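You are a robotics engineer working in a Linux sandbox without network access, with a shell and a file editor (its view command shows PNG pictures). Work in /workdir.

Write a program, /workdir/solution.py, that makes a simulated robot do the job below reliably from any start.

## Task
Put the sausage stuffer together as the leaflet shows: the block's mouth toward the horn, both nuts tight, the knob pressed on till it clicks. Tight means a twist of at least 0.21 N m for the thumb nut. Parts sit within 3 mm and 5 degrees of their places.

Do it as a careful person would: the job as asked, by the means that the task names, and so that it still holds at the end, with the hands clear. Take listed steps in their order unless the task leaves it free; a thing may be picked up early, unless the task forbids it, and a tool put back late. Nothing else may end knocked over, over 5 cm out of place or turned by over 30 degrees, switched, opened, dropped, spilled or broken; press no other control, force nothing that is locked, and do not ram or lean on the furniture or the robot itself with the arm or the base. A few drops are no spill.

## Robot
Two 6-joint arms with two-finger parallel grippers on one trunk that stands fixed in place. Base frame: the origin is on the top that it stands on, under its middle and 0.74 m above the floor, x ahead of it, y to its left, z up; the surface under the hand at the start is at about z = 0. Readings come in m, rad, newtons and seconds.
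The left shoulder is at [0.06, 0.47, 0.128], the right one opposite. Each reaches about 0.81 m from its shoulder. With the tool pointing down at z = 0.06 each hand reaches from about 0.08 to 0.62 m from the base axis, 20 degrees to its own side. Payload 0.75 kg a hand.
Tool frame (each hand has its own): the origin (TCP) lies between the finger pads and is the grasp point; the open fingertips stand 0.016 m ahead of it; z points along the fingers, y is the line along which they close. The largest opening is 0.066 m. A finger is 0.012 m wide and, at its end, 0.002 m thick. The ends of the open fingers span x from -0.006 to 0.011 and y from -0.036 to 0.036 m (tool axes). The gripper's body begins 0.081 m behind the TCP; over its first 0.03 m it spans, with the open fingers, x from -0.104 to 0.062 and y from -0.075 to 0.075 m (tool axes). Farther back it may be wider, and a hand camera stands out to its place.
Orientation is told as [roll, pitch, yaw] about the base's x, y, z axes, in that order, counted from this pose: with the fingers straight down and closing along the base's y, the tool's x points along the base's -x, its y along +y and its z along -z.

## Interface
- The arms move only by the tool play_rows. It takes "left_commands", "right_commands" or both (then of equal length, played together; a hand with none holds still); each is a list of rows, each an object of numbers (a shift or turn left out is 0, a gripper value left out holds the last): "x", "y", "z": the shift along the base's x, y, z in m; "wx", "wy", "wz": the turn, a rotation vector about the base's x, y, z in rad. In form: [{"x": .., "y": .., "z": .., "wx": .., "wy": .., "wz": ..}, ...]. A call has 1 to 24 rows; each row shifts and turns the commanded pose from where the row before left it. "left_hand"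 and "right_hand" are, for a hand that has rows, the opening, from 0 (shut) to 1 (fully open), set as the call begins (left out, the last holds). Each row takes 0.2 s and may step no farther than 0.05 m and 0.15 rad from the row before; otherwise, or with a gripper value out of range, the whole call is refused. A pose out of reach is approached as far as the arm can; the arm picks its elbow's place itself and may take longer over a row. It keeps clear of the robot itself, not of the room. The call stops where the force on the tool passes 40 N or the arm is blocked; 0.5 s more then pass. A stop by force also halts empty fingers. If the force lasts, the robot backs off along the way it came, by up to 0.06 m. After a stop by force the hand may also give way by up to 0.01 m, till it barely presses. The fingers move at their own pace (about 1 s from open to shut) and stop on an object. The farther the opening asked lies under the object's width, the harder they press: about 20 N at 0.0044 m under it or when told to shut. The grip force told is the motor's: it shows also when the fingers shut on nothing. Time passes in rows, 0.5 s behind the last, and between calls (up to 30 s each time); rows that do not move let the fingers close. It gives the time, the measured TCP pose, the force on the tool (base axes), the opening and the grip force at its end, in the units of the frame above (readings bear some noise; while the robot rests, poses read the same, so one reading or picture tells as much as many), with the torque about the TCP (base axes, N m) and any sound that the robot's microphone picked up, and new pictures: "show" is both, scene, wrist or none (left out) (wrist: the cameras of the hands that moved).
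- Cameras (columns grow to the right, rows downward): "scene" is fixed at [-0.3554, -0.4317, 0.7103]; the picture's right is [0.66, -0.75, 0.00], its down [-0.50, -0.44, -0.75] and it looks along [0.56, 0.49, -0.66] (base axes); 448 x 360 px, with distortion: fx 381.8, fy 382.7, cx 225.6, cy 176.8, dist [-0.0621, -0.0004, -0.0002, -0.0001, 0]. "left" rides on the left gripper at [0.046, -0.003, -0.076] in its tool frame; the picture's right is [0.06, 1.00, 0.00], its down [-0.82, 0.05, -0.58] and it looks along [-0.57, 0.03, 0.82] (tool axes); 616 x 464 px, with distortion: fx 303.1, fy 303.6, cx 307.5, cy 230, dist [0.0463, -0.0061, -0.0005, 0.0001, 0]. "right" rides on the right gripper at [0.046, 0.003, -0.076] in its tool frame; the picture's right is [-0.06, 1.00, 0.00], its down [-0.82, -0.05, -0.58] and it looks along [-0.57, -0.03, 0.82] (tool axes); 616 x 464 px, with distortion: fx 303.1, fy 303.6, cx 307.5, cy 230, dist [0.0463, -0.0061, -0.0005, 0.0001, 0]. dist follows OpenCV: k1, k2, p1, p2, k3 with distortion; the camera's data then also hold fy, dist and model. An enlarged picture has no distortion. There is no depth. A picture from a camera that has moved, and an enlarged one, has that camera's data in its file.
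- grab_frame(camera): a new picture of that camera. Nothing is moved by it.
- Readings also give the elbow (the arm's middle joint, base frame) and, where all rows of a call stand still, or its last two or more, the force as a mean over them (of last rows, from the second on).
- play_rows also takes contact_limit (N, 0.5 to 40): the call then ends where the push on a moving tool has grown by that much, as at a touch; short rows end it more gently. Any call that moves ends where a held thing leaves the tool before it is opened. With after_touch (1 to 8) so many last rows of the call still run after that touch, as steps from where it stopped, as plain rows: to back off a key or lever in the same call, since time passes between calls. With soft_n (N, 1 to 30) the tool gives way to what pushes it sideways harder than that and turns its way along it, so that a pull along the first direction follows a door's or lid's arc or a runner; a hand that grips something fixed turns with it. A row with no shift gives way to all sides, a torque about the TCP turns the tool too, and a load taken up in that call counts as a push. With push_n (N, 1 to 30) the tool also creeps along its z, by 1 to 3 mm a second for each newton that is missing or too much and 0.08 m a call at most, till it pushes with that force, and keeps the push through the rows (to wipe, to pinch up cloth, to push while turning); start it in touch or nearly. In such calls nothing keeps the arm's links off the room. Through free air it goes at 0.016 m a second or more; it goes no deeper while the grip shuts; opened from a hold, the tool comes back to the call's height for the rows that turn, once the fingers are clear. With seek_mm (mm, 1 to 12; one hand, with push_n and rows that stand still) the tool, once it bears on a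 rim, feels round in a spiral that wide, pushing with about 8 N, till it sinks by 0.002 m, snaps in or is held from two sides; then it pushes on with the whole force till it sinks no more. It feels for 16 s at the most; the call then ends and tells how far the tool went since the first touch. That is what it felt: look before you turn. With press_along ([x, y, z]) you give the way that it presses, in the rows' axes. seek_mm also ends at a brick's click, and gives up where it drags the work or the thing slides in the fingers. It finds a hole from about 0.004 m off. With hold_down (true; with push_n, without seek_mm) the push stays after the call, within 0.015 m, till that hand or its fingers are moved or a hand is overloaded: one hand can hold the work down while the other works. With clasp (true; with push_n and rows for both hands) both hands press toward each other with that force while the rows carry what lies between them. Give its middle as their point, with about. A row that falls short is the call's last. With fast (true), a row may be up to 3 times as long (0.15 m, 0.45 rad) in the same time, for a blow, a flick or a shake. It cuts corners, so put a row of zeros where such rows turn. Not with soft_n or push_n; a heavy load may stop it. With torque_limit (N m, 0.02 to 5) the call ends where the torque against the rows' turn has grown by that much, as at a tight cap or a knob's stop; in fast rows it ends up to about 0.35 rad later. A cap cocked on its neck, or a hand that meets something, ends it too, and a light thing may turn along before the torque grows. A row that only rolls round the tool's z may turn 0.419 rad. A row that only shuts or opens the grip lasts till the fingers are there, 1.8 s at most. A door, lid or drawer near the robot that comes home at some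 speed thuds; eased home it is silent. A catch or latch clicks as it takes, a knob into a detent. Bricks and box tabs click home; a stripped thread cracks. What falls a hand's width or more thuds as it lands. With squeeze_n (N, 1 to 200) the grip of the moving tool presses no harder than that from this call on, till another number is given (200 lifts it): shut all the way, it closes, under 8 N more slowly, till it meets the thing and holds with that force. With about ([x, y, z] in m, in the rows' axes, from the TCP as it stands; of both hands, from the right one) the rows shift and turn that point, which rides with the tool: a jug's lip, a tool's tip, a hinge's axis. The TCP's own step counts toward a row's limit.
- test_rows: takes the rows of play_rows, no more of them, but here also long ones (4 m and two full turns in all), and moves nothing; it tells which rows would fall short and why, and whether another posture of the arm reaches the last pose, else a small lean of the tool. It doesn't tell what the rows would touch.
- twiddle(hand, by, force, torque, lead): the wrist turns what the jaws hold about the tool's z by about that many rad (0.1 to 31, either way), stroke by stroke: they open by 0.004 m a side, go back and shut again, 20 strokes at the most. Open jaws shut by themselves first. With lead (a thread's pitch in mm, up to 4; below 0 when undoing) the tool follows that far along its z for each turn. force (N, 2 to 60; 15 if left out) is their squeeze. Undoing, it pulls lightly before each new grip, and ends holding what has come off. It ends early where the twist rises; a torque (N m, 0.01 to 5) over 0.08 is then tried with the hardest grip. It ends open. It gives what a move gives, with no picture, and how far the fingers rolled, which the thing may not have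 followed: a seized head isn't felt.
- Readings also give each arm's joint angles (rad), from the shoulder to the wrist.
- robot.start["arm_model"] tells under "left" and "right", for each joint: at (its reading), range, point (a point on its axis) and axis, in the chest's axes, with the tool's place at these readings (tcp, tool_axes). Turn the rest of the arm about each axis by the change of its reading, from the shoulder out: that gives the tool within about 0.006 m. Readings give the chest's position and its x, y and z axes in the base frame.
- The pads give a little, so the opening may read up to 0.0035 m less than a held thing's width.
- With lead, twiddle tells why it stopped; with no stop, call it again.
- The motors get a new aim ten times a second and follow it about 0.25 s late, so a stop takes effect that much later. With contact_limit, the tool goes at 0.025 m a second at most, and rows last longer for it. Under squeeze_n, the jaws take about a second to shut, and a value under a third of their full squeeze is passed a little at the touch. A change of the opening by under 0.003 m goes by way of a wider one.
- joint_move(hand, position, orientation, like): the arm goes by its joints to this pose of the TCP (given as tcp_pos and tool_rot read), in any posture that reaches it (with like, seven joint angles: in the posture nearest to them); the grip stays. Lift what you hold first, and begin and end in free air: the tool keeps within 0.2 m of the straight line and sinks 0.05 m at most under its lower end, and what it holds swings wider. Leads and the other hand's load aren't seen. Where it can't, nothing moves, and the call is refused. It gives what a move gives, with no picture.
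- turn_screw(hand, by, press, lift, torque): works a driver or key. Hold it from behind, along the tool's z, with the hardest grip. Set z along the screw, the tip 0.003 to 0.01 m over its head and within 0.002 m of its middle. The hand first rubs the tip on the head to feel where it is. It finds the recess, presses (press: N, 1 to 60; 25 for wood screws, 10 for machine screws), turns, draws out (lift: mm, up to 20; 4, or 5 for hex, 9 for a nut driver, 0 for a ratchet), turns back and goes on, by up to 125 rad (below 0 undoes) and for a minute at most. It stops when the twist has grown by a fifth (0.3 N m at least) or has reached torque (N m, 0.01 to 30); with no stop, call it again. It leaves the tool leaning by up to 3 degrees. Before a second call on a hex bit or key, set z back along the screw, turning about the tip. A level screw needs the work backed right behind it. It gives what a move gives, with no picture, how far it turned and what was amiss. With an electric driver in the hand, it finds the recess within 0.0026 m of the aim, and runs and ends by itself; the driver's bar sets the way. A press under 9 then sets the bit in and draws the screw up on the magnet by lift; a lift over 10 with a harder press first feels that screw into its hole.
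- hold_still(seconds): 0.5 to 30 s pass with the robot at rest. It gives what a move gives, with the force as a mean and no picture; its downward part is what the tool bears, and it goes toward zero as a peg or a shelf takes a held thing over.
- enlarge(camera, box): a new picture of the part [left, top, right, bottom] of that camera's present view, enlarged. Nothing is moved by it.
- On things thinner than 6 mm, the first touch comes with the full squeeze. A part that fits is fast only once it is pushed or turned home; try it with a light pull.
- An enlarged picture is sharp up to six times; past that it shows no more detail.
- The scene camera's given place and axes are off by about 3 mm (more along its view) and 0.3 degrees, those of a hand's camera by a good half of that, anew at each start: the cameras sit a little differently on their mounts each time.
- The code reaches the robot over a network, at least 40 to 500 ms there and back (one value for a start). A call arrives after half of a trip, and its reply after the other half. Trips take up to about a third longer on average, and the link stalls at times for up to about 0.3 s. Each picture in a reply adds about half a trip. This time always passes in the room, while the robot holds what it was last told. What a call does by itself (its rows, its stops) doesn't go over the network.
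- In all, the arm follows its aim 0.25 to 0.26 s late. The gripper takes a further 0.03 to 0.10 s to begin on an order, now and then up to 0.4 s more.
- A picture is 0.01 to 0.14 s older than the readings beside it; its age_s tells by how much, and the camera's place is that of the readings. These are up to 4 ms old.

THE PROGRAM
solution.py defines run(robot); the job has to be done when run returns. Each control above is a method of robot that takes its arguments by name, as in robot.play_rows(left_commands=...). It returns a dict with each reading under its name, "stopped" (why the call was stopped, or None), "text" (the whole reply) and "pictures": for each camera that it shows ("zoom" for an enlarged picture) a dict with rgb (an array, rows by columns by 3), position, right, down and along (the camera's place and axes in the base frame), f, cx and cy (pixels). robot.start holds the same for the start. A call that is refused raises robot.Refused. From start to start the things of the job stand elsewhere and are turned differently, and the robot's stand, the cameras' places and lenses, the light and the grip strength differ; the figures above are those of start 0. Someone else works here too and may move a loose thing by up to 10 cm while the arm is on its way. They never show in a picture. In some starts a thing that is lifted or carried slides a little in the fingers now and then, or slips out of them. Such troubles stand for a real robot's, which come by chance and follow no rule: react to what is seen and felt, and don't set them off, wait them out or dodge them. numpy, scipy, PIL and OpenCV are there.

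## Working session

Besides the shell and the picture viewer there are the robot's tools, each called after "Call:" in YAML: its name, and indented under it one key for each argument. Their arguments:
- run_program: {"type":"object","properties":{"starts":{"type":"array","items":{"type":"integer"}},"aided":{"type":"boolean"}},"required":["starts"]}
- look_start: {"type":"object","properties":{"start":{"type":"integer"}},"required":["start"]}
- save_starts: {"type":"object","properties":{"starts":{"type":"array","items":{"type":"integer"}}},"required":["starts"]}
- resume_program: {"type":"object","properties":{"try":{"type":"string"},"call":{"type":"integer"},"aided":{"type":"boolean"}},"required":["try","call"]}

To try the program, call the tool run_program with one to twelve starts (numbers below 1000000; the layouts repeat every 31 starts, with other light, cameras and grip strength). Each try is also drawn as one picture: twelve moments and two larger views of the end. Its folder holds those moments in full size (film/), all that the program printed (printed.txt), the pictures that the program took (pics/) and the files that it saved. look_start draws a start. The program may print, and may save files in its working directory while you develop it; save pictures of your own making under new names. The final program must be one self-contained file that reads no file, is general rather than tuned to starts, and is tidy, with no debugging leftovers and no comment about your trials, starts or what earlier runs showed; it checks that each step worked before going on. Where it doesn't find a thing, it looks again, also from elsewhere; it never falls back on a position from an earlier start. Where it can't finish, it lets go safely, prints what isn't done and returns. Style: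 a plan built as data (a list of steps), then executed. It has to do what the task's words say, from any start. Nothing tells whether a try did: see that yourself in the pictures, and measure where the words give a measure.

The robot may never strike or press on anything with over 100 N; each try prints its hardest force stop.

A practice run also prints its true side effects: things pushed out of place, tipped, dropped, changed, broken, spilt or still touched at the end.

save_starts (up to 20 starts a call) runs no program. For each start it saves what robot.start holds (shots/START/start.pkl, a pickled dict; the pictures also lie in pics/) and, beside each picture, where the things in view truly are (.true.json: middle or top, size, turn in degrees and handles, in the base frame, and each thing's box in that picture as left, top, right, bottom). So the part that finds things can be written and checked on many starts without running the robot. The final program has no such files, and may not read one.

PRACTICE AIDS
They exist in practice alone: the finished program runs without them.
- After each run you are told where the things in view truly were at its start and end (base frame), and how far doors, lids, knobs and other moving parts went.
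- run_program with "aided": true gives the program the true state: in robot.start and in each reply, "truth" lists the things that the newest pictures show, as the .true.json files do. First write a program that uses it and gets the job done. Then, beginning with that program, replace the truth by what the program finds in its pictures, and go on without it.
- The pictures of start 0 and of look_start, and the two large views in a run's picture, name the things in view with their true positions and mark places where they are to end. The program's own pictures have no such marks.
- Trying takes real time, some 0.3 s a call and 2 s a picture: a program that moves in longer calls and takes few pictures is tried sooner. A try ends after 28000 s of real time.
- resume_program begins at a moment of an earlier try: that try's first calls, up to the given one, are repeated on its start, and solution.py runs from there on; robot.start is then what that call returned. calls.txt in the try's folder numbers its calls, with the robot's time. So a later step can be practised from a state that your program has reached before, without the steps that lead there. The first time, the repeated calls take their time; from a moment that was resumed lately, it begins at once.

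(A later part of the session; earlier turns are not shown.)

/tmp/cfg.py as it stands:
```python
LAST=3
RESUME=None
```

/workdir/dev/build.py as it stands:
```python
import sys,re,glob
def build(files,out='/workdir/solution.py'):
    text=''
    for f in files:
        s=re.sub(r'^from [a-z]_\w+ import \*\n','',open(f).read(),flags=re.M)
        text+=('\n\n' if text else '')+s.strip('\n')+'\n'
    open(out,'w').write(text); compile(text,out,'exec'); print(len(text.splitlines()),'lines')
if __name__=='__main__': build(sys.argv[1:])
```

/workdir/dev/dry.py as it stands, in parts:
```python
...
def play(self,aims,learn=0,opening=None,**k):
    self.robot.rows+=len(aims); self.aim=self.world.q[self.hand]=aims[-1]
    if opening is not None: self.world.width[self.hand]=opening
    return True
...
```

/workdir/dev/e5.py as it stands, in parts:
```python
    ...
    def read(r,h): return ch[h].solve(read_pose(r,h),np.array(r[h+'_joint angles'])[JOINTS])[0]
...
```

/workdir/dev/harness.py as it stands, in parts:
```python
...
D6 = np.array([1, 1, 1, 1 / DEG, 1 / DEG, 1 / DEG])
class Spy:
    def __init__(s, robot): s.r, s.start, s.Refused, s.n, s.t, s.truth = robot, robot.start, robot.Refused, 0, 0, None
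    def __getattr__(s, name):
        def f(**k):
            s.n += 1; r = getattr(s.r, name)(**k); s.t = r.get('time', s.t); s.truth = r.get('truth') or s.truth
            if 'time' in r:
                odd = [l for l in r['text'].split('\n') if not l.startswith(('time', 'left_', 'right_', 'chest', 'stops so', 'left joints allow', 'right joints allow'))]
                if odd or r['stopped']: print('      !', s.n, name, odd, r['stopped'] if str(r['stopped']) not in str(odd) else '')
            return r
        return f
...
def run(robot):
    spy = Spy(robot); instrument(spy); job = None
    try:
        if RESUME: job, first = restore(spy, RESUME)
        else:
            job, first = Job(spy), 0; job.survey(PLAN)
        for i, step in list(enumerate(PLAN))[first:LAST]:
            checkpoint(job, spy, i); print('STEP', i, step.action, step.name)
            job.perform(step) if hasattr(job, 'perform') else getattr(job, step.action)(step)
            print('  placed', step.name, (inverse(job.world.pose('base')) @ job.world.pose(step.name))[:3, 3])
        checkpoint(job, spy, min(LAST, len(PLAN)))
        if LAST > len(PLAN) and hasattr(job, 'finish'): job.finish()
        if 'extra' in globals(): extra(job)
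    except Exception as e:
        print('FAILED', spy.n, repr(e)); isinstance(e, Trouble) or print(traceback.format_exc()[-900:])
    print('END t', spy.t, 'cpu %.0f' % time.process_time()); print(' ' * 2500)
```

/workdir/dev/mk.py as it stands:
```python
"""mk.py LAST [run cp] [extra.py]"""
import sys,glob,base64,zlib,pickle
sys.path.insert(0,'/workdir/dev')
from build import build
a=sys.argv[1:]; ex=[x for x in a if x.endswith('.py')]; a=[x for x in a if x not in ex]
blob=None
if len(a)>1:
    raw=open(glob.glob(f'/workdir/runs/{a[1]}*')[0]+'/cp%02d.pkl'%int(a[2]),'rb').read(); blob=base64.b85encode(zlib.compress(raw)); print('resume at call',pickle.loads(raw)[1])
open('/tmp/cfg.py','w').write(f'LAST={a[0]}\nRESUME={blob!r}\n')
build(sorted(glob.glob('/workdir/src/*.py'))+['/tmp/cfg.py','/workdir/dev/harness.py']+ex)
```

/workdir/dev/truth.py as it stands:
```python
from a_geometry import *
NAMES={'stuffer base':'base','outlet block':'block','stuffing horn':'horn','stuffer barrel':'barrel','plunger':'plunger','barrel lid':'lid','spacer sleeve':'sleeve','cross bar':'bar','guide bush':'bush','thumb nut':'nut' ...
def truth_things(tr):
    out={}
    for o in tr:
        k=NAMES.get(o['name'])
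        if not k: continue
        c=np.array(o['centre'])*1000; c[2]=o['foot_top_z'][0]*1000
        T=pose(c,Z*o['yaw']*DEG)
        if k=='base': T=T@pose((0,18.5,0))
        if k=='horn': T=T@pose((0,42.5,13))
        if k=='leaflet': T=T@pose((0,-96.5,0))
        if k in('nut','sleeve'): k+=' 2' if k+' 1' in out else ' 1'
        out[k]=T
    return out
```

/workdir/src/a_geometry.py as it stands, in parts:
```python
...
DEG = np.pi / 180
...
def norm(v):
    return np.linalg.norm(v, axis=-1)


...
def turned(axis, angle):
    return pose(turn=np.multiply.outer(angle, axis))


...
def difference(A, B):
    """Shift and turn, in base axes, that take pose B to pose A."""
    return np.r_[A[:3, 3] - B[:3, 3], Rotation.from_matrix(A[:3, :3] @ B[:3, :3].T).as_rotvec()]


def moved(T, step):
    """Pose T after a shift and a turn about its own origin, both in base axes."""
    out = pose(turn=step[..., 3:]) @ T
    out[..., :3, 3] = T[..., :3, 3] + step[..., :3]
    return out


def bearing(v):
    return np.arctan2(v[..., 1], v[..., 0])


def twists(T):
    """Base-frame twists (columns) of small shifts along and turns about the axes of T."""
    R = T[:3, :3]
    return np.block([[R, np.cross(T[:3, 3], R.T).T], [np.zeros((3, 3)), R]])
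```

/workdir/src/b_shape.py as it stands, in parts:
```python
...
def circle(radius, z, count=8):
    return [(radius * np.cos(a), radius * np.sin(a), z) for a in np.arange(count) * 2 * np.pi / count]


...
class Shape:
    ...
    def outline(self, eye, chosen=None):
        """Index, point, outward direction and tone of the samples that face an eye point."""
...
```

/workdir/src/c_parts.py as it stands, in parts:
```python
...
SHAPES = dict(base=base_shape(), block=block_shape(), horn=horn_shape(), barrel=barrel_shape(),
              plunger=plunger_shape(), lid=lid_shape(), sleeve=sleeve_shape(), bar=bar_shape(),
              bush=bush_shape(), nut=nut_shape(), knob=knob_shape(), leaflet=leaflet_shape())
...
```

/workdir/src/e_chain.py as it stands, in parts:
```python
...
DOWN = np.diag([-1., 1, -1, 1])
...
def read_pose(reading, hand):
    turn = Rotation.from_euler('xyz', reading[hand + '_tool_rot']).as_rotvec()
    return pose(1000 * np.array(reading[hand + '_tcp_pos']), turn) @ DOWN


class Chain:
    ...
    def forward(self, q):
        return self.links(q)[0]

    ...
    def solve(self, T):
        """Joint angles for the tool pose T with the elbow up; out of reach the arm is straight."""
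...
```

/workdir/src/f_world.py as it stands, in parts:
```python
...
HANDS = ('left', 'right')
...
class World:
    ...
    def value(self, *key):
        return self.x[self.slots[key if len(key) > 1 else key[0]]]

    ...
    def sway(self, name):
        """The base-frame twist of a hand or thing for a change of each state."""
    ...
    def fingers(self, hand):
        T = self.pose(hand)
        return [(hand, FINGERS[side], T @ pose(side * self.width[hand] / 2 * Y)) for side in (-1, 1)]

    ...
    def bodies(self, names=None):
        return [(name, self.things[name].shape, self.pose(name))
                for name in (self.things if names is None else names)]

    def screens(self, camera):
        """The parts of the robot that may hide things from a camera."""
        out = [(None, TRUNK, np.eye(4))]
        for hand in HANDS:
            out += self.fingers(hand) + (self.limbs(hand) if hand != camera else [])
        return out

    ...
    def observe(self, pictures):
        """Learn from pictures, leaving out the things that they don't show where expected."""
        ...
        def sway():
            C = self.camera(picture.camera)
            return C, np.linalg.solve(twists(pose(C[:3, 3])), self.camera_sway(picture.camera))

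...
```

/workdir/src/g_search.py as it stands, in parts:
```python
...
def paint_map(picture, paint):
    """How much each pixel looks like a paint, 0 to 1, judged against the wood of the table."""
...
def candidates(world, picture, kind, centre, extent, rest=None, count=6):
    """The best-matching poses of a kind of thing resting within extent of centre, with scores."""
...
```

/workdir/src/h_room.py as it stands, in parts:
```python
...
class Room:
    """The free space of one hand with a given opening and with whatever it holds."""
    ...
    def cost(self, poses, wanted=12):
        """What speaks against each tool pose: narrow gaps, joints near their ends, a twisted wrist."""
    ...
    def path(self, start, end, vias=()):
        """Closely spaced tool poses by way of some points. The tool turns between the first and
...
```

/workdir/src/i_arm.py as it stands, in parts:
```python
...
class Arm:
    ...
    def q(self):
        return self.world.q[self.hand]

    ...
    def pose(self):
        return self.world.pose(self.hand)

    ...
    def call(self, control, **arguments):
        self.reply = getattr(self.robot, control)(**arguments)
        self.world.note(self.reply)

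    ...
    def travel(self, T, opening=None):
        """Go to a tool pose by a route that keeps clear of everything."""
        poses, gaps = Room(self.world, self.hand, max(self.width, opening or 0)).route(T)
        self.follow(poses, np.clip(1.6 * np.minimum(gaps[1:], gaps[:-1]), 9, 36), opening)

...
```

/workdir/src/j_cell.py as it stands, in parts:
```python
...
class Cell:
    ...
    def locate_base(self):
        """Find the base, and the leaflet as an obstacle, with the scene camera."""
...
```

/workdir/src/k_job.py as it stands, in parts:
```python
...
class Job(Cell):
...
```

```bash
cd /workdir; cat > dev/rp.py <<'EOF'
import sys,os; sys.path[:0]=['/workdir/src','/workdir/dev']
os.environ['OMP_NUM_THREADS']=os.environ['OPENBLAS_NUM_THREADS']='1'
import glob,pickle,json,time,copy
exec('from %s import *'%os.path.basename(sorted(glob.glob('/workdir/src/*.py'))[-1])[:-3])
from truth import truth_things
np.set_printoptions(linewidth=200,suppress=True,formatter={'float':lambda v:'%.1f'%v})
D6=np.array([1,1,1,1/DEG,1/DEG,1/DEG])
def blank(cls,d):
    o=cls.__new__(cls); o.__dict__.update(d); return o
def thaw(world):
    w=blank(World,dict(world)); w.chains={h:blank(Chain,c) for h,c in w.chains.items()}
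    w.things={n:blank(Thing,dict(t,shape=SHAPES[t['kind']])) for n,t in w.things.items()}; return w
def unpack(d):
    p=blank(Picture,d); p.rgb=cv2.imdecode(p.png,1).astype(np.float32); p.fields={}; p.fits={}; return p
def rundir(run): return sorted(glob.glob(f'/workdir/runs/{run}*'))[0]
def load(run,n):
    f=n if isinstance(n,str) and '/' in n else rundir(run)+'/look%s.pkl'%(n if isinstance(n,str) else '%04d'%n)
    w,pics,a,k,tr=pickle.load(open(f,'rb')); return thaw(w),[unpack(p) for p in pics],a,tr
def start_truth(s): return truth_things(json.load(open(f'/workdir/shots/{s}/pics/000_scene.true.json'))['things'])
def overlay(w,pic,gamma=.75,z=1):
    im=(255*(pic.rgb[:,:,::-1]/255)**gamma).astype(np.uint8).copy(); h=pic.camera
    im=cv2.resize(im,None,fx=z,fy=z,interpolation=cv2.INTER_CUBIC)
    seen=w.outline(pic,w.bodies()+w.fingers('left')+w.fingers('right'),w.screens(h)+w.bodies())
    for u in seen.pixel: cv2.circle(im,tuple(np.round(((u+.5)*z-.5)*16).astype(int)),10,(0,255,0),-1,cv2.LINE_AA,4)
    return im
def show(ims,cols=2,width=616):
    ims=[cv2.resize(i,(width,int(width*.753))) for i in ims]
    while len(ims)%cols: ims.append(0*ims[0])
    cv2.imwrite('/workdir/pics/m.png',np.vstack([np.hstack(ims[i:i+cols]) for i in range(0,len(ims),cols)]))
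def fits(pics): return ' '.join('%s %s'%(n,','.join('%d/%d'%(100*p.fits[n].share,p.fits[n].size) if n in p.fits else '-' for p in pics)) for n in dict.fromkeys(n for p in pics for n in p.fits))
EOF
cat > /tmp/a.py <<'EOF'
import sys; sys.path.insert(0,'/workdir/dev')
from rp import *
T=start_truth(0)
for n in (13,51,54,65,95,129):
    w,pics,a,tr=load('009',n); w.observe(pics)
    print(n,fits(pics))
    for k in w.things:
        if k=='leaflet':continue
        kk=min((x for x in T if x.split()[0]==k.split()[0]),key=lambda x:norm(T[x][:3,3]-w.pose(k)[:3,3]))
        J=np.linalg.solve(twists(pose(w.pose(k)[:3,3])),w.sway(k))
        if n in(13,51,129): print('   %-9s'%k,difference(w.pose(k),T[kk])[:3],'sd',np.sqrt(np.diag(J@w.P@J.T))[:3])
    for h in HANDS[:1]:
        for key in ('offset','gain','sag','play'): print('  ',h,key,w.value(h,key)*1000,np.sqrt(np.diag(w.P)[w.slots[h,key]])*1000)
        print('  foot',w.value(h,'foot')*D6,'mount',w.value(h,'mount')*D6,'q',w.q[h])
EOF
python3 /tmp/a.py
```

```text
13 block 99/7 lid 79/302
   base      [4.7 3.8 0.0] sd [3.0 1.6 0.3]
   block     [2.3 1.4 -0.2] sd [1.4 1.4 0.6]
   barrel    [0.4 2.9 0.2] sd [1.4 1.4 0.6]
   plunger   [2.0 3.3 0.1] sd [1.4 1.4 0.6]
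   lid       [0.7 1.3 -0.0] sd [1.4 1.4 0.6]
   left offset [-32.8 9.7 -1.1 36.5 27.7 -1.4] [13.0 10.8 16.9 3.3 10.4 5.1]
   left gain [0.2 0.0 0.4 0.3 -1.9 1.7] [4.5 4.7 3.7 4.1 3.4 2.8]
   left sag [0.0 0.1 -0.0 -0.0 0.9 0.0] [0.0 1.3 3.1 2.0 3.6 0.0]
   left play [0.0 -0.0 0.0 0.2 0.0 -0.1] [0.4 0.4 0.5 0.9 0.9 1.5]
  foot [1.6 3.5 0.3 -0.0 -0.2 -0.0] mount [0.5 0.2 0.8 0.0 0.3 0.0] q [1.0 0.0 1.5 0.3 1.9 1.4]
51 plunger 87/151 sleeve 2 58/13 barrel 79/31 base 88/370
   base      [2.1 3.9 0.1] sd [0.8 0.8 0.3]
   block     [1.5 2.8 -0.1] sd [1.0 0.8 0.6]
   barrel    [0.6 3.1 0.3] sd [1.2 0.8 0.5]
   plunger   [1.2 3.5 -0.0] sd [1.0 0.8 0.4]
   lid       [1.0 2.6 -0.0] sd [1.2 0.9 0.6]
   sleeve 1  [3.7 4.1 0.1] sd [0.8 0.8 0.6]
   sleeve 2  [3.2 3.3 0.0] sd [0.8 0.8 0.5]
   bar       [4.2 3.3 -0.2] sd [0.8 0.7 0.4]
   bush      [3.8 4.0 0.1] sd [0.9 0.8 0.6]
   nut 1     [3.2 3.1 -0.1] sd [0.8 0.7 0.5]
   nut 2     [3.7 3.4 0.1] sd [0.8 0.7 0.5]
   knob      [4.4 3.4 -0.2] sd [0.9 0.8 0.5]
   horn      [3.0 3.3 0.0] sd [0.8 0.8 0.6]
   left offset [-25.0 8.3 -0.8 36.3 27.9 -1.5] [9.4 10.3 16.6 3.3 10.2 5.0]
   left gain [0.3 0.1 0.2 0.1 -1.8 1.8] [4.4 4.7 3.6 4.1 3.4 2.6]
   left sag [0.0 0.2 0.2 -0.0 0.9 0.0] [0.0 1.3 3.0 2.0 3.5 0.0]
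   left play [0.0 -0.0 -0.0 0.1 0.0 -0.1] [0.4 0.4 0.5 0.9 0.9 1.4]
  foot [2.5 4.9 0.3 -0.0 -0.2 -0.1] mount [0.5 0.2 0.8 0.0 0.2 0.0] q [1.0 0.0 1.5 0.3 1.9 1.4]
54 plunger 49/61 block 94/178 barrel 53/33 left 99/155 lid 11/30
   left offset [-23.3 8.0 4.5 36.8 24.8 -0.7] [8.8 9.2 10.5 2.6 7.7 3.4]
   left gain [-0.5 -0.2 0.3 0.9 -2.3 0.9] [4.0 4.6 3.2 3.6 3.2 1.9]
   left sag [0.0 0.1 -0.5 -0.1 0.8 0.0] [0.0 1.3 2.5 2.0 3.4 0.0]
   left play [-0.0 -0.0 0.0 0.1 0.1 -0.0] [0.4 0.4 0.5 1.0 1.0 1.5]
  foot [2.8 5.8 0.6 0.1 -0.2 -0.1] mount [0.5 0.2 0.8 0.0 0.2 0.0] q [1.6 0.4 1.7 -0.0 1.7 -0.0]
65 block 92/168,93/156,97/61 base 95/255,84/444,91/336 plunger -,88/52,-
   left offset [-24.6 8.3 3.2 38.7 26.9 -1.2] [8.5 7.6 8.4 1.7 4.8 2.5]
   left gain [-0.4 -0.4 0.5 0.6 -2.1 1.3] [3.6 4.4 2.6 2.7 2.3 1.5]
   left sag [0.0 -0.0 -0.9 -0.0 0.3 0.0] [0.0 1.0 1.8 2.0 3.0 0.0]
   left play [-0.1 0.0 -0.0 -0.1 -0.1 0.2] [0.4 0.4 0.5 1.0 0.9 1.4]
  foot [3.0 5.7 -0.5 0.1 -0.3 -0.1] mount [0.4 0.2 0.9 0.0 0.3 0.0] q [1.6 0.3 1.8 -0.9 1.0 -1.3]
95 bar 87/120 nut 1 45/45 base 82/30 horn 77/141 right 99/148
   left offset [-24.3 8.3 3.7 38.8 27.2 -1.6] [8.4 7.5 8.2 1.6 4.5 2.4]
   left gain [-0.6 -0.6 0.6 0.2 -2.3 1.5] [3.4 4.4 2.5 2.4 2.2 1.5]
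   left sag [0.0 -0.1 -1.1 -0.0 0.2 0.0] [0.0 1.0 1.7 2.0 2.9 0.0]
   left play [-0.1 -0.0 0.1 0.0 0.3 0.0] [0.4 0.4 0.5 0.9 0.9 1.4]
  foot [3.1 5.8 -0.5 0.1 -0.3 -0.1] mount [0.4 0.2 0.9 0.1 0.3 0.0] q [1.9 -0.2 1.8 -0.7 1.4 1.4]
129 plunger 46/167 barrel 36/298 lid 45/37 base 57/34
   base      [2.1 3.5 0.3] sd [0.8 0.7 0.2]
   block     [140.0 -180.3 6.0] sd [0.8 0.8 0.2]
   barrel    [0.4 3.3 0.4] sd [1.2 0.8 0.4]
   plunger   [1.2 3.4 0.0] sd [1.0 0.8 0.3]
   lid       [0.9 2.6 -0.1] sd [1.2 0.8 0.5]
   sleeve 1  [3.6 4.0 -0.0] sd [0.8 0.8 0.4]
   sleeve 2  [3.2 3.3 0.1] sd [0.8 0.8 0.4]
   bar       [4.1 3.3 -0.4] sd [0.8 0.7 0.4]
   bush      [3.7 4.0 0.0] sd [0.9 0.8 0.6]
   nut 1     [3.2 3.1 -0.2] sd [0.8 0.7 0.4]
   nut 2     [3.7 3.3 0.0] sd [0.8 0.7 0.5]
   knob      [4.4 3.4 -0.3] sd [0.9 0.8 0.5]
   horn      [126.6 246.9 7.6] sd [0.8 0.8 0.4]
   left offset [-28.7 5.1 5.5 41.1 26.6 -0.7] [7.8 6.3 7.0 1.1 4.1 2.0]
   left gain [2.7 0.0 -0.9 1.9 -2.3 0.3] [2.6 4.3 1.6 2.0 2.1 0.9]
   left sag [0.0 -0.0 -0.4 -0.2 0.5 0.0] [0.0 0.9 1.5 1.9 2.8 0.0]
   left play [-0.1 -0.0 -0.2 -0.5 -0.5 0.6] [0.4 0.4 0.5 0.8 0.9 1.3]
  foot [3.8 6.2 -1.7 0.2 -0.4 -0.2] mount [0.3 0.2 0.9 0.0 0.4 0.0] q [1.0 -0.5 2.3 -0.0 1.3 -0.0]
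```

```bash
cd /workdir; cat > /tmp/a.py <<'EOF'
import sys; sys.path.insert(0,'/workdir/dev')
from rp import *
ims=[]
for n,b in ((54,(250,0,616,276)),(129,(200,0,566,276))):
    w,pics,a,tr=load('009',n); w.observe(pics)
    im=overlay(w,pics[0],.6,2); ims.append(im[2*b[1]:2*b[3],2*b[0]:2*b[2]])
show(ims,2,732)
EOF
python3 /tmp/a.py
```

```text
(no output)
```

View /workdir/pics/m.png

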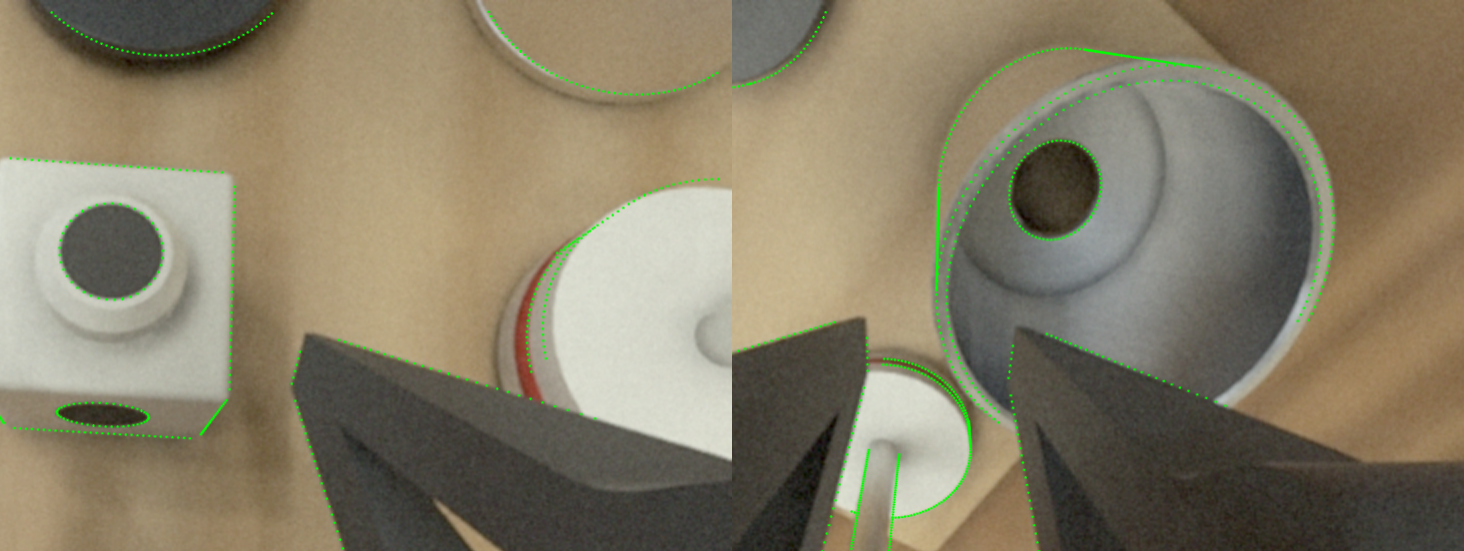

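```bash
cd /workdir; sed -n '1,3p;100,106p' runs/009_start0/calls.txt | cut -c1-400; grep -l joint_move dev/*.py; ls runs/009_start0 | grep -v -E "^(look|ov|cp)"; ls runs/007_start0 runs/008_start9 | head -30; cat dev/servo5.py | head -60; python3 - <<'EOF'
import json
for o in json.load(open('/workdir/shots/0/pics/000_scene.true.json'))['things']: print({k:v for k,v in o.items() if k!='box'})
EOF
```

```text
1 10.2 s play_rows
2 11.0 s play_rows
3 11.1 s grab_frame
100 142.8 s grab_frame
101 148.1 s play_rows
102 148.2 s grab_frame
103 148.3 s enlarge
104 148.5 s enlarge
105 150.2 s play_rows
106 151.0 s play_rows
calls.txt
film
film.png
pics
printed.txt
solution.py
runs/007_start0:
calls.txt
film
film.png
pics
printed.txt
solution.py

runs/008_start9:
calls.txt
film
film.png
log.pkl
pics
printed.txt
solution.py
import pickle,numpy as np
np.set_printoptions(linewidth=220,suppress=True,formatter={'float':lambda v:'%5.1f'%v})
log=pickle.load(open('runs/008_start9/log.pkl','rb'))
seqs=[]; 
for i,(p,a,q,r) in enumerate(log):
    if len(p)==2 and len(p['left'])==2:
        if len(log[i-1][0]['left'])!=2: seqs.append([i-1])
        seqs[-1].append(i)
for h in('left','right'):
  for j in range(6):
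    print(h,j,end=' ')
    for s in seqs[:4]:
        A=np.array([log[i][1][h][j] for i in s])*1000; Q=np.array([log[i][2][h][j] for i in s])*1000
        lag=(A-Q)[1:]; d=np.diff(Q)
        print(' '.join('%+.0f/%.1f'%(x,l) for x,l in zip(d,lag-lag.mean())),end=' | ')
    print()
{'name': 'stuffer base', 'centre': [0.195, 0.035, 0.1], 'size': [0.168, 0.145, 0.199], 'yaw': -104.0, 'tilt': 0, 'foot_top_z': [0.0, 0.199]}
{'name': 'outlet block', 'centre': [0.075, 0.215, 0.031], 'size': [0.046, 0.046, 0.042], 'yaw': 0.0, 'tilt': 0, 'foot_top_z': [0.01, 0.052]}
{'name': 'stuffing horn', 'centre': [0.071, -0.249, 0.027], 'size': [0.026, 0.085, 0.026], 'yaw': 7.0, 'tilt': 0, 'foot_top_z': [0.014, 0.04]}
{'name': 'stuffer barrel', 'centre': [0.202, 0.325, 0.06], 'size': [0.076, 0.077, 0.1], 'yaw': -90.0, 'tilt': 0, 'foot_top_z': [0.01, 0.11]}
{'name': 'plunger', 'centre': [0.202, 0.215, 0.098], 'size': [0.068, 0.068, 0.176], 'yaw': -90.0, 'tilt': 0, 'foot_top_z': [0.01, 0.186]}
{'name': 'barrel lid', 'centre': [0.08, 0.325, 0.023], 'size': [0.074, 0.074, 0.026], 'yaw': -90.0, 'tilt': 0, 'foot_top_z': [0.01, 0.036]}
{'name': 'spacer sleeve', 'centre': [0.238, -0.158, 0.04], 'size': [0.017, 0.017, 0.061], 'yaw': -83.0, 'tilt': 0, 'foot_top_z': [0.01, 0.071]}
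{'name': 'spacer sleeve', 'centre': [0.246, -0.223, 0.04], 'size': [0.017, 0.017, 0.061], 'yaw': -83.0, 'tilt': 0, 'foot_top_z': [0.01, 0.071]}
{'name': 'cross bar', 'centre': [0.127, -0.248, 0.024], 'size': [0.16, 0.034, 0.012], 'yaw': -83.0, 'tilt': 0, 'foot_top_z': [0.018, 0.03]}
{'name': 'guide bush', 'centre': [0.255, -0.292, 0.021], 'size': [0.028, 0.028, 0.022], 'yaw': -83.0, 'tilt': 0, 'foot_top_z': [0.01, 0.032]}
{'name': 'thumb nut', 'centre': [0.178, -0.166, 0.019], 'size': [0.03, 0.032, 0.018], 'yaw': 97.0, 'tilt': 0, 'foot_top_z': [0.01, 0.028]}
{'name': 'thumb nut', 'centre': [0.187, -0.23, 0.019], 'size': [0.03, 0.032, 0.018], 'yaw': 97.0, 'tilt': 0, 'foot_top_z': [0.01, 0.028]}
{'name': 'palm knob', 'centre': [0.192, -0.3, 0.031], 'size': [0.042, 0.042, 0.041], 'yaw': 97.0, 'tilt': 0, 'foot_top_z': [0.01, 0.051]}
{'name': 'sausage stuffer leaflet', 'centre': [0.414, 0.072, 0.133], 'size': [0.42, 0.193, 0.265], 'yaw': -91.0, 'tilt': 0, 'foot_top_z': [0.0, 0.265]}
{'name': 'fittings board', 'centre': [0.163, -0.243, 0.014], 'size': [0.22, 0.24, 0.027], 'yaw': -83.0, 'tilt': 0, 'foot_top_z': [0.0, 0.027]}
{'name': 'barrel board', 'centre': [0.14, 0.27, 0.005], 'size': [0.22, 0.24, 0.01], 'yaw': -90.0, 'tilt': 0, 'foot_top_z': [0.0, 0.01]}
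```

```bash
cd /workdir; python3 - <<'EOF'
import re
s=open('dev/harness.py').read()
s=s.replace("s.n += 1; r = getattr(s.r, name)(**k);","s.n += 1; r = getattr(s.r, name)(**k); LOG.append((s.n, name, k, {a: b for a, b in r.items() if a not in ('pictures', 'truth')}));")
s=s.replace("class Spy:","LOG = []\nclass Spy:")
s=s.replace("    print('END t'","    pickle.dump(LOG, open('log.pkl', 'wb'))\n    print('END t'")
open('dev/harness.py','w').write(s)
EOF
cat > dev/x_servo.py <<'EOF'
def run(robot):
    spy = Spy(robot); job = Job(spy); job.locate_base(); rng = np.random.default_rng(1)
    old = Arm.play
    Arm.play = lambda s, aims, learn=0, opening=None, **k: old(s, aims, 0, opening, **k)
    left, arm = job.arms['left'], job.arms['right']
    def sync(arm):
        T = arm.chain.forward(arm.aim); before = arm.q
        arm.call('joint_move', hand=arm.hand, position=(T[:3, 3] / 1000).tolist(), orientation=Rotation.from_matrix((T @ DOWN)[:3, :3]).as_euler('xyz').tolist())
        print('sync', spy.t, 'moved', 1000 * (arm.q - before), 'lag', 1000 * (arm.aim - arm.q))
    try:
        sync(left); print(left.reply['text']); left.travel(pose((250, 380, 300)) @ DOWN); sync(arm)
        for i in range(26):
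            while True:
                T = pose((rng.uniform(60, 240), rng.uniform(-300, 60), rng.uniform(250, 300))) @ turned(Z, rng.uniform(-1, 3.5)) @ DOWN @ turned(Y, rng.uniform(-.8, .3))
                if Room(job.world, 'right').cost(T[None], 20)[0] < 3: break
            try: arm.travel(T)
            except Trouble as e: print(e); continue
            q = arm.q; print(i, T[:3, 3], 'q', q, 'lag', 1000 * (arm.aim - q), end=' ')
            arm.play([arm.aim]); print('creep', 1000 * (arm.q - q))
            if i % 9 == 8: sync(arm)
    except Exception: print(traceback.format_exc())
    pickle.dump(LOG, open('log.pkl', 'wb'))
EOF
python3 dev/mk.py 0 dev/x_servo.py
```

```text
1835 lines
```

Call:
run_program:
  starts: [0]
  aided: true

```text
start 0: the program ran to its end; ended at 129 s after 60 calls; force stops 0; side effects: none; picture: runs/010_start0/film.png
truly, at the start (base frame, m): stuffer base middle [0.195, 0.035, 0.1], turned -104.0 degrees; outlet block middle [0.075, 0.215, 0.031], turned 0.0 degrees; stuffing horn middle [0.071, -0.249, 0.027], turned 7.0 degrees; stuffer barrel middle [0.202, 0.325, 0.06], turned -90.0 degrees; plunger middle [0.202, 0.215, 0.098], turned -90.0 degrees; barrel lid middle [0.08, 0.325, 0.023], turned -90.0 degrees; spacer sleeve middle [0.238, -0.158, 0.04], turned -83.0 degrees; spacer sleeve middle [0.246, -0.223, 0.04], turned -83.0 degrees; cross bar middle [0.127, -0.248, 0.024], turned -83.0 degrees; guide bush middle [0.255, -0.292, 0.021], turned -83.0 degrees; thumb nut middle [0.178, -0.166, 0.019], turned 97.0 degrees; thumb nut middle [0.187, -0.23, 0.019], turned 97.0 degrees; palm knob middle [0.192, -0.3, 0.031], turned 97.0 degrees; sausage stuffer leaflet middle [0.414,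 0.072, 0.133], turned -91.0 degrees; fittings board middle [0.163, -0.243, 0.014], turned -83.0 degrees; barrel board middle [0.14, 0.27, 0.005], turned -90.0 degrees
truly, at the end (base frame, m): stuffer base middle [0.195, 0.035, 0.1], turned -104.0 degrees; outlet block middle [0.075, 0.215, 0.031], turned 0.0 degrees; stuffing horn middle [0.071, -0.249, 0.027], turned 7.0 degrees; stuffer barrel middle [0.202, 0.325, 0.06], turned -90.0 degrees; plunger middle [0.202, 0.215, 0.098], turned -90.0 degrees; barrel lid middle [0.08, 0.325, 0.023], turned -90.0 degrees; spacer sleeve middle [0.238, -0.158, 0.04], turned -83.0 degrees; spacer sleeve middle [0.246, -0.223, 0.04], turned -83.0 degrees; cross bar middle [0.127, -0.248, 0.024], turned -83.0 degrees; guide bush middle [0.255, -0.292, 0.021], turned -83.0 degrees; thumb nut middle [0.178, -0.166, 0.019], turned 97.0 degrees; thumb nut middle [0.187, -0.23, 0.019], turned 97.0 degrees; palm knob middle [0.192, -0.3, 0.031], turned 97.0 degrees; fittings board middle [0.163, -0.243, 0.014], turned -83.0 degrees; sausage stuffer leaflet middle [0.414, 0.072, 0.133], turned -91.0 degrees; barrel board middle [0.14, 0.27, 0.005], turned -90.0 degrees
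creep [1.0 0.1 0.7 -1.8 -1.7 2.9]
7 [151.7 -116.1 287.7] q [1.3 0.1 1.3 0.1 1.8 1.6] lag [-2.6 -6.8 -3.5 6.1 -6.7 0.9] creep [-1.0 0.3 -0.6 2.0 0.3 -0.6]
8 [183.0 -16.6 259.6] q [1.1 0.4 1.1 0.6 1.7 -1.5] lag [0.4 -9.5 -9.6 4.6 -1.3 2.9] creep [0.3 -1.0 0.7 -1.2 -1.9 0.3]
sync 62.4 moved [0.0 0.0 0.0 0.0 0.0 0.0] lag [0.1 -8.5 -10.4 5.8 0.6 2.6]
9 [74.7 7.9 293.1] q [1.4 0.5 0.6 0.3 2.0 -1.4] lag [1.9 -6.5 -16.1 -0.0 4.6 2.8] creep [0.0 0.0 0.0 0.0 0.0 0.0]
10 [109.3 -297.4 282.3] q [1.4 -0.5 1.9 -0.1 1.9 -0.9] lag [-0.0 -3.9 -3.5 -8.4 3.9 4.7] creep [0.3 -0.4 0.7 -2.5 -0.2 4.6]
11 [110.7 -222.5 282.0] q [1.6 -0.3 1.7 -0.2 1.8 -1.1] lag [0.4 3.1 -21.8 -6.1 2.0 -3.3] creep [0.7 -0.8 0.4 -0.8 -1.2 0.4]
12 [87.1 -126.4 294.7] q [1.5 -0.1 1.5 -0.1 1.7 0.6] lag [3.0 -3.9 -10.8 -7.8 -7.4 1.8] creep [0.7 -0.7 0.6 -1.3 -1.5 0.6]
13 [64.4 -57.6 296.0] q [1.6 0.3 1.0 -0.2 2.0 -1.1] lag [1.5 -4.8 -10.9 -3.8 1.5 -7.9] creep [-0.0 0.4 -0.7 -0.0 0.2 -0.1]
14 [178.9 -211.6 288.4] q [1.1 -0.2 1.6 0.1 1.8 1.1] lag [-5.9 -18.8 -1.5 4.0 -1.0 -2.7] creep [0.1 -0.4 0.4 0.0 -0.0 0.1]
15 [71.3 -2.8 258.2] q [1.7 0.2 1.3 -0.4 1.4 1.0] lag [5.0 -12.4 -6.2 -6.6 -5.3 1.3] creep [-0.2 1.8 -2.2 0.1 0.3 -0.3]
16 [184.4 -235.7 269.8] q [1.4 -0.1 1.7 -0.4 1.9 2.2] lag [-1.1 -15.8 -1.6 1.0 3.2 2.9] creep [-0.5 0.1 -0.2 0.5 0.6 1.5]
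17 [135.8 -261.9 281.7] q [1.2 -0.4 1.8 -0.0 1.8 0.5] lag [-1.1 -4.4 -12.1 1.9 4.2 -6.8] creep [0.0 0.1 -0.4 -0.0 0.3 -0.0]
sync 99.1 moved [0.2 0.4 -0.6 0.0 0.3 0.2] lag [-1.3 -4.8 -11.1 1.9 3.6 -7.0]
18 [177.7 -144.8 293.4] q [1.3 0.0 1.3 -0.1 1.9 -0.6] lag [2.6 -8.1 -5.5 -1.7 -1.3 -6.0] creep [-0.6 -1.1 1.3 1.1 -1.8 -0.3]
19 [121.5 -104.3 259.8] q [1.2 0.3 1.3 0.4 2.0 -2.2] lag [3.4 1.2 -22.5 7.7 12.4 0.9] creep [-0.1 2.4 -1.4 2.8 2.2 0.6]
20 [106.2 -273.7 262.9] q [1.3 -0.5 2.0 0.0 1.7 -1.1] lag [0.7 -13.1 -4.5 -2.3 6.4 1.9] creep [0.4 -0.4 0.6 -0.0 -0.2 0.3]
21 [83.2 -164.6 271.0] q [1.4 -0.3 1.8 0.2 1.4 -0.6] lag [6.9 -1.0 -19.8 1.4 -4.1 6.9] creep [-0.8 -0.7 0.3 1.3 -1.1 -0.9]
22 [165.6 2.3 286.3] q [1.4 0.3 1.0 -0.2 1.6 0.8] lag [3.2 -12.9 -0.8 -5.3 -4.1 4.4] creep [0.0 0.6 -1.2 -0.0 0.6 -0.1]
23 [126.2 -260.5 260.2] q [1.7 -0.6 2.1 -0.4 1.6 1.4] lag [5.7 -12.2 0.5 -8.6 2.4 5.3] creep [0.7 -1.6 1.0 0.0 0.4 -0.6]
24 [116.3 -92.4 298.6] q [1.5 0.1 1.2 -0.1 1.9 -1.0] lag [-0.7 -0.2 -16.1 -5.5 4.4 -6.2] creep [0.0 0.1 -0.5 -0.0 0.4 -0.0]
25 [196.7 -85.1 295.9] q [1.1 0.1 1.3 0.2 1.7 -0.9] lag [1.2 -27.8 -0.1 2.9 -5.0 1.3] creep [0.2 -0.6 0.8 -0.1 -0.4 1.1]
```

```bash
cd /workdir; head -30 runs/010_start0/printed.txt | cut -c1-200 | grep -v -E "^(left_|right_|chest)"; cat > dev/sv.py <<'EOF'
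import sys; sys.path.insert(0,'/workdir/dev')
from rp import *
def history(run,s,hand):
    d=pickle.load(open(f'/workdir/shots/{s}/start.pkl','rb')); w=World(d); ch=w.chains[hand]
    C=read_pose(d,hand); out=[]; q=ch.solve(C)
    for n,name,k,r in pickle.load(open(rundir(run)+'/log.pkl','rb')):
        if 'time' not in r: continue
        rows=k.get(hand+'_commands')
        if not rows: q=ch.solve(read_pose(r,hand)); continue
        Cs=[C]
        for row in rows:
            C=moved(C,np.array([row.get(a,0) for a in('x','y','z','wx','wy','wz')])*[1e3,1e3,1e3,1,1,1]); Cs.append(C)
        q1=ch.solve(read_pose(r,hand)); out.append((n,np.array(Cs),q,q1,r)); q=q1
        if r['stopped']: C=read_pose(r,hand)
    return w,ch,out
if __name__=='__main__':
    from scipy.optimize import least_squares
    w,ch,H=history('010',0,'right')
    def sim(p,detail=False):
        out=[]; 
        for n,Cs,q0,q1,r in H:
            A=ch.solve(pose(p[:3])@Cs@pose(turn=p[3:6]/1000)); A=A+p[6:12]/1000*np.array([w.load('right',a) for a in A])
            q=q0
            for a in A: q=np.clip(q,a-p[12:18]/1000,a+p[12:18]/1000)
            if len(Cs)>2: out.append((q1-q)*1000)
            if detail and len(Cs)>2: print(n,len(Cs),(q1-q)*1000,'last',(A[-1]-A[-3])*1000,(A[-3]-A[max(-4,-len(A))])*1000)
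        return np.r_[np.ravel(out),p[6:12]*.1]
    r=least_squares(sim,np.r_[np.zeros(12),2.5,7,5.5,1,3,1.5],diff_step=1e-3,x_scale=1.,jac='3-point'); print(r.x.reshape(3,6)); print(r.fun[:-6].reshape(-1,6).std(0)); sim(r.x,True)
EOF
python3 dev/sv.py
```

```text
sync 4.3 moved [0.2 4.0 9.0 -0.5 -3.2 -2.1] lag [-0.2 -4.0 -9.0 0.5 3.2 2.1]
time: 4.3
sync 9.6 moved [0.3 4.4 -1.7 -1.1 1.6 1.0] lag [-1.4 -3.7 0.9 2.7 -0.2 -1.8]
0 [136.2 -2.0 270.5] q [1.4 -0.1 1.7 0.1 0.8 -0.1] lag [2.7 -1.5 -2.2 11.0 -10.7 -10.7] creep [0.0 0.1 0.9 0.1 -1.0 -0.1]
1 [195.6 -106.3 266.5] q [1.0 0.1 1.5 0.5 1.6 -1.5] lag [-1.9 0.7 -24.8 -2.5 10.0 -0.2] creep [-0.2 0.2 -0.6 0.0 0.4 -0.0]
2 [141.6 -251.7 270.2] q [1.6 -0.4 1.9 -0.5 1.7 1.7] lag [4.4 -4.9 -12.6 -4.8 4.0 4.2] creep [1.0 -0.9 0.7 -1.2 -1.2 0.6]
3 [195.1 -199.1 274.3] q [1.2 -0.3 1.7 -0.2 1.5 -2.2] lag [-1.3 -16.9 -3.8 -2.9 1.5 -3.9] creep [-0.1 -0.3 0.6 0.0 -0.3 -0.0]
4 [190.5 -105.2 263.8] q [1.1 0.1 1.3 0.3 1.7 1.4] lag [-3.8 -29.7 1.3 1.1 -3.1 -0.4] creep [0.1 -0.5 0.7 -0.0 -0.2 0.1]
5 [152.9 -258.3 281.2] q [1.1 -0.4 1.8 0.1 1.7 -1.4] lag [-7.0 -22.3 5.9 7.4 -0.4 -6.2] creep [0.2 -0.5 0.7 -0.0 -0.2 0.1]
6 [225.1 -285.7 276.4] q [0.6 -0.8 2.2 0.4 1.1 -0.5] lag [-2.3 -10.2 -1.5 1.7 -5.4 2.0] creep [1.0 0.1 0.7 -1.8 -1.7 2.9]
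7 [151.7 -116.1 287.7] q [1.3 0.1 1.3 0.1 1.8 1.6] lag [-2.6 -6.8 -3.5 6.1 -6.7 0.9] creep [-1.0 0.3 -0.6 2.0 0.3 -0.6]
8 [183.0 -16.6 259.6] q [1.1 0.4 1.1 0.6 1.7 -1.5] lag [0.4 -9.5 -9.6 4.6 -1.3 2.9] creep [0.3 -1.0 0.7 -1.2 -1.9 0.3]
[[0.3 0.5 -0.2 2.2 1.5 0.7]
 [-0.0 2.3 2.2 2.2 12.7 -0.5]
 [2.4 8.7 6.5 4.8 2.0 3.6]]
[2.3 4.1 4.7 2.8 2.9 3.5]
4 16 [-0.9 -3.4 1.8 -2.0 0.2 2.8] last [2.1 11.5 2.7 42.4 -35.1 -58.7] [6.5 21.5 13.3 90.5 -97.4 -136.6]
6 12 [-1.1 -4.4 10.5 0.1 -5.6 -4.6] last [-6.4 9.2 -14.2 -9.5 30.3 -43.2] [-20.8 26.3 -42.4 -19.0 89.9 -124.8]
8 24 [1.1 6.0 0.0 -1.2 -1.1 0.7] last [4.0 6.0 -4.0 1.3 23.9 45.1] [16.1 16.9 -13.0 -2.8 69.4 130.2]
10 25 [2.4 5.4 1.0 -4.8 2.6 7.3] last [27.3 -8.7 12.4 -52.3 -37.9 -236.4] [15.8 2.5 -1.1 -28.7 -8.6 -117.6]
11 6 [3.8 1.2 1.1 -2.2 -0.6 -0.0] last [-0.7 -6.8 7.9 -1.5 -15.5 -45.4] [1.5 -17.4 19.6 -9.2 -40.4 -125.2]
13 25 [2.5 -3.3 -3.7 -3.3 4.2 -2.7] last [-16.0 -13.5 21.4 46.8 -54.7 259.3] [-10.1 -3.0 5.6 27.8 -21.0 130.4]
14 6 [2.1 4.8 1.0 2.8 -1.5 3.7] last [-0.0 -4.4 6.9 2.8 -13.9 45.8] [-1.4 -12.8 18.5 10.3 -38.3 129.9]
16 24 [3.3 8.2 -7.7 -0.4 4.9 1.0] last [-9.9 -4.2 3.1 8.1 8.2 -54.8] [-27.4 -15.9 10.1 23.4 19.1 -152.4]
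18 15 [-1.0 -1.5 -0.4 0.6 0.2 -6.1] last [12.4 -14.4 15.1 -22.8 -35.4 51.8] [21.1 -41.3 40.7 -44.4 -90.5 123.1]
20 18 [1.5 0.8 -7.7 -2.9 5.6 3.0] last [-2.1 12.8 -14.7 21.6 -0.9 44.6] [-7.2 38.9 -47.5 60.9 8.2 121.4]
22 25 [-1.6 1.8 -4.1 0.8 4.5 -6.2] last [-19.3 95.2 -116.2 61.2 113.6 -147.2] [-19.5 57.5 -64.8 52.4 68.0 -124.8]
26 7 [0.4 -1.8 2.1 -2.2 -1.0 0.9] last [29.7 27.7 -58.5 -23.5 33.6 9.9] [83.3 55.1 -135.9 -65.1 79.7 24.9]
28 13 [-3.8 -9.3 1.9 6.1 0.1 -2.6] last [-7.4 -31.3 24.3 -11.9 19.0 14.2] [-14.1 -87.1 68.1 -33.7 47.3 47.7]
30 6 [1.5 -2.0 7.0 3.4 -1.2 -1.2] last [15.1 29.3 -22.1 -17.1 -6.3 -33.0] [41.5 74.6 -56.7 -44.6 -11.4 -80.7]
32 16 [-0.1 -0.3 -1.1 3.6 1.3 1.5] last [9.7 5.8 -5.5 -12.6 -3.7 54.1] [25.3 12.9 -14.4 -32.0 -14.3 150.4]
34 17 [0.7 -1.5 -3.5 1.2 2.9 4.1] last [6.0 6.2 -7.5 -10.6 0.3 -44.8] [16.3 18.3 -24.8 -29.0 4.6 -121.3]
36 24 [3.9 -1.3 2.5 0.5 -2.8 6.1] last [-11.2 -8.0 8.6 1.1 -4.2 36.6] [-30.4 -22.4 23.0 3.3 -11.5 99.7]
38 10 [-1.6 3.5 -4.4 0.6 -2.5 -4.4] last [15.9 20.9 -13.2 -17.7 -27.2 -17.9] [48.3 52.7 -37.3 -53.0 -67.2 -44.7]
40 15 [0.9 -3.7 2.7 1.1 2.4 1.1] last [-23.5 -7.6 8.1 6.1 11.5 23.2] [-60.7 -23.3 22.6 16.3 33.6 70.6]
42 16 [-1.7 4.9 -0.9 4.1 -3.8 2.3] last [-2.5 5.5 -4.7 7.7 11.5 -46.5] [-11.0 10.2 -11.5 26.4 29.4 -133.4]
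45 12 [-1.2 3.7 -7.6 -0.4 3.6 1.5] last [2.9 20.4 -24.7 -5.4 6.8 -45.8] [6.6 50.5 -62.7 -12.6 17.3 -118.3]
47 16 [-0.4 -6.4 8.7 -2.0 -4.7 -4.6] last [5.3 22.0 -20.5 5.9 25.5 -30.8] [11.5 56.4 -52.6 19.7 66.8 -91.2]
49 12 [0.5 -0.1 2.6 0.0 -2.6 0.1] last [13.4 -19.6 13.4 -20.7 13.1 53.9] [33.8 -54.9 34.5 -55.5 25.9 140.7]
51 7 [-5.5 1.2 5.7 6.6 -0.1 -5.4] last [12.6 17.5 -10.6 2.5 -33.2 49.7] [25.9 39.0 -28.1 15.9 -75.0 120.6]
53 13 [-0.5 1.6 -7.6 0.6 -1.0 -0.7] last [-0.1 36.8 -55.1 -11.7 30.0 39.9] [1.9 90.3 -133.8 -33.6 68.9 117.1]
55 11 [-0.2 -2.7 -0.7 1.7 -1.2 -0.4] last [22.6 -37.8 30.0 -10.2 21.9 29.9] [51.7 -106.2 89.3 -29.4 46.5 79.5]
57 20 [2.7 -4.6 2.0 3.2 -0.8 2.0] last [6.5 16.9 -23.8 -9.9 10.8 -43.4] [17.9 46.9 -66.7 -26.0 33.1 -118.5]
59 7 [-4.6 5.6 -0.6 5.0 2.2 0.8] last [-27.0 -6.5 14.6 22.6 -26.4 12.6] [-68.4 -13.6 26.9 56.2 -58.0 27.3]
```

```bash
cd /workdir; cat > /tmp/a.py <<'EOF'
import sys; sys.path.insert(0,'/workdir/dev')
from rp import *
T=start_truth(0); ims=[]
for n in (21,36):
    w,pics,a,tr=load('009',n); w.observe(pics); p=pics[0]
    t=time.time(); c=candidates(w,p,'horn',np.array([135,-220,0]),200); print(time.time()-t)
    for s,U in c: print(round(s,2),U[:3,3],bearing(U[:3,0])/DEG)
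    print('true',T['horn'][:3,3])
    ims+=[overlay(w,p),cv2.cvtColor((255*paint_map(p,'steel')).astype(np.uint8),cv2.COLOR_GRAY2BGR)]
show(ims)
EOF
python3 /tmp/a.py
```

```text
3.2443654537200928
0.7 [2.5 -400.0 27.0] -87.99740602054278
0.67 [-5.8 -399.3 27.0] -86.79309346022892
0.67 [-5.9 -399.3 27.0] -86.79309346022887
0.57 [86.0 -287.8 27.0] -168.51430291009746
0.56 [77.1 -197.3 27.0] 6.537696755989485
0.51 [-85.9 -407.4 27.0] 96.8611387795284
true [65.8 -206.8 27.0]
3.430391550064087
0.55 [74.6 -202.0 27.0] 8.445604902658836
0.55 [86.3 -290.1 27.0] -175.5616383884
0.5 [395.6 -128.2 27.0] -88.03446030629934
0.48 [319.6 -132.3 27.0] -174.3673104223674
0.46 [389.3 -103.4 27.0] -72.08165104572153
0.41 [354.5 -490.3 27.0] -67.73088488374579
true [65.8 -206.8 27.0]
```

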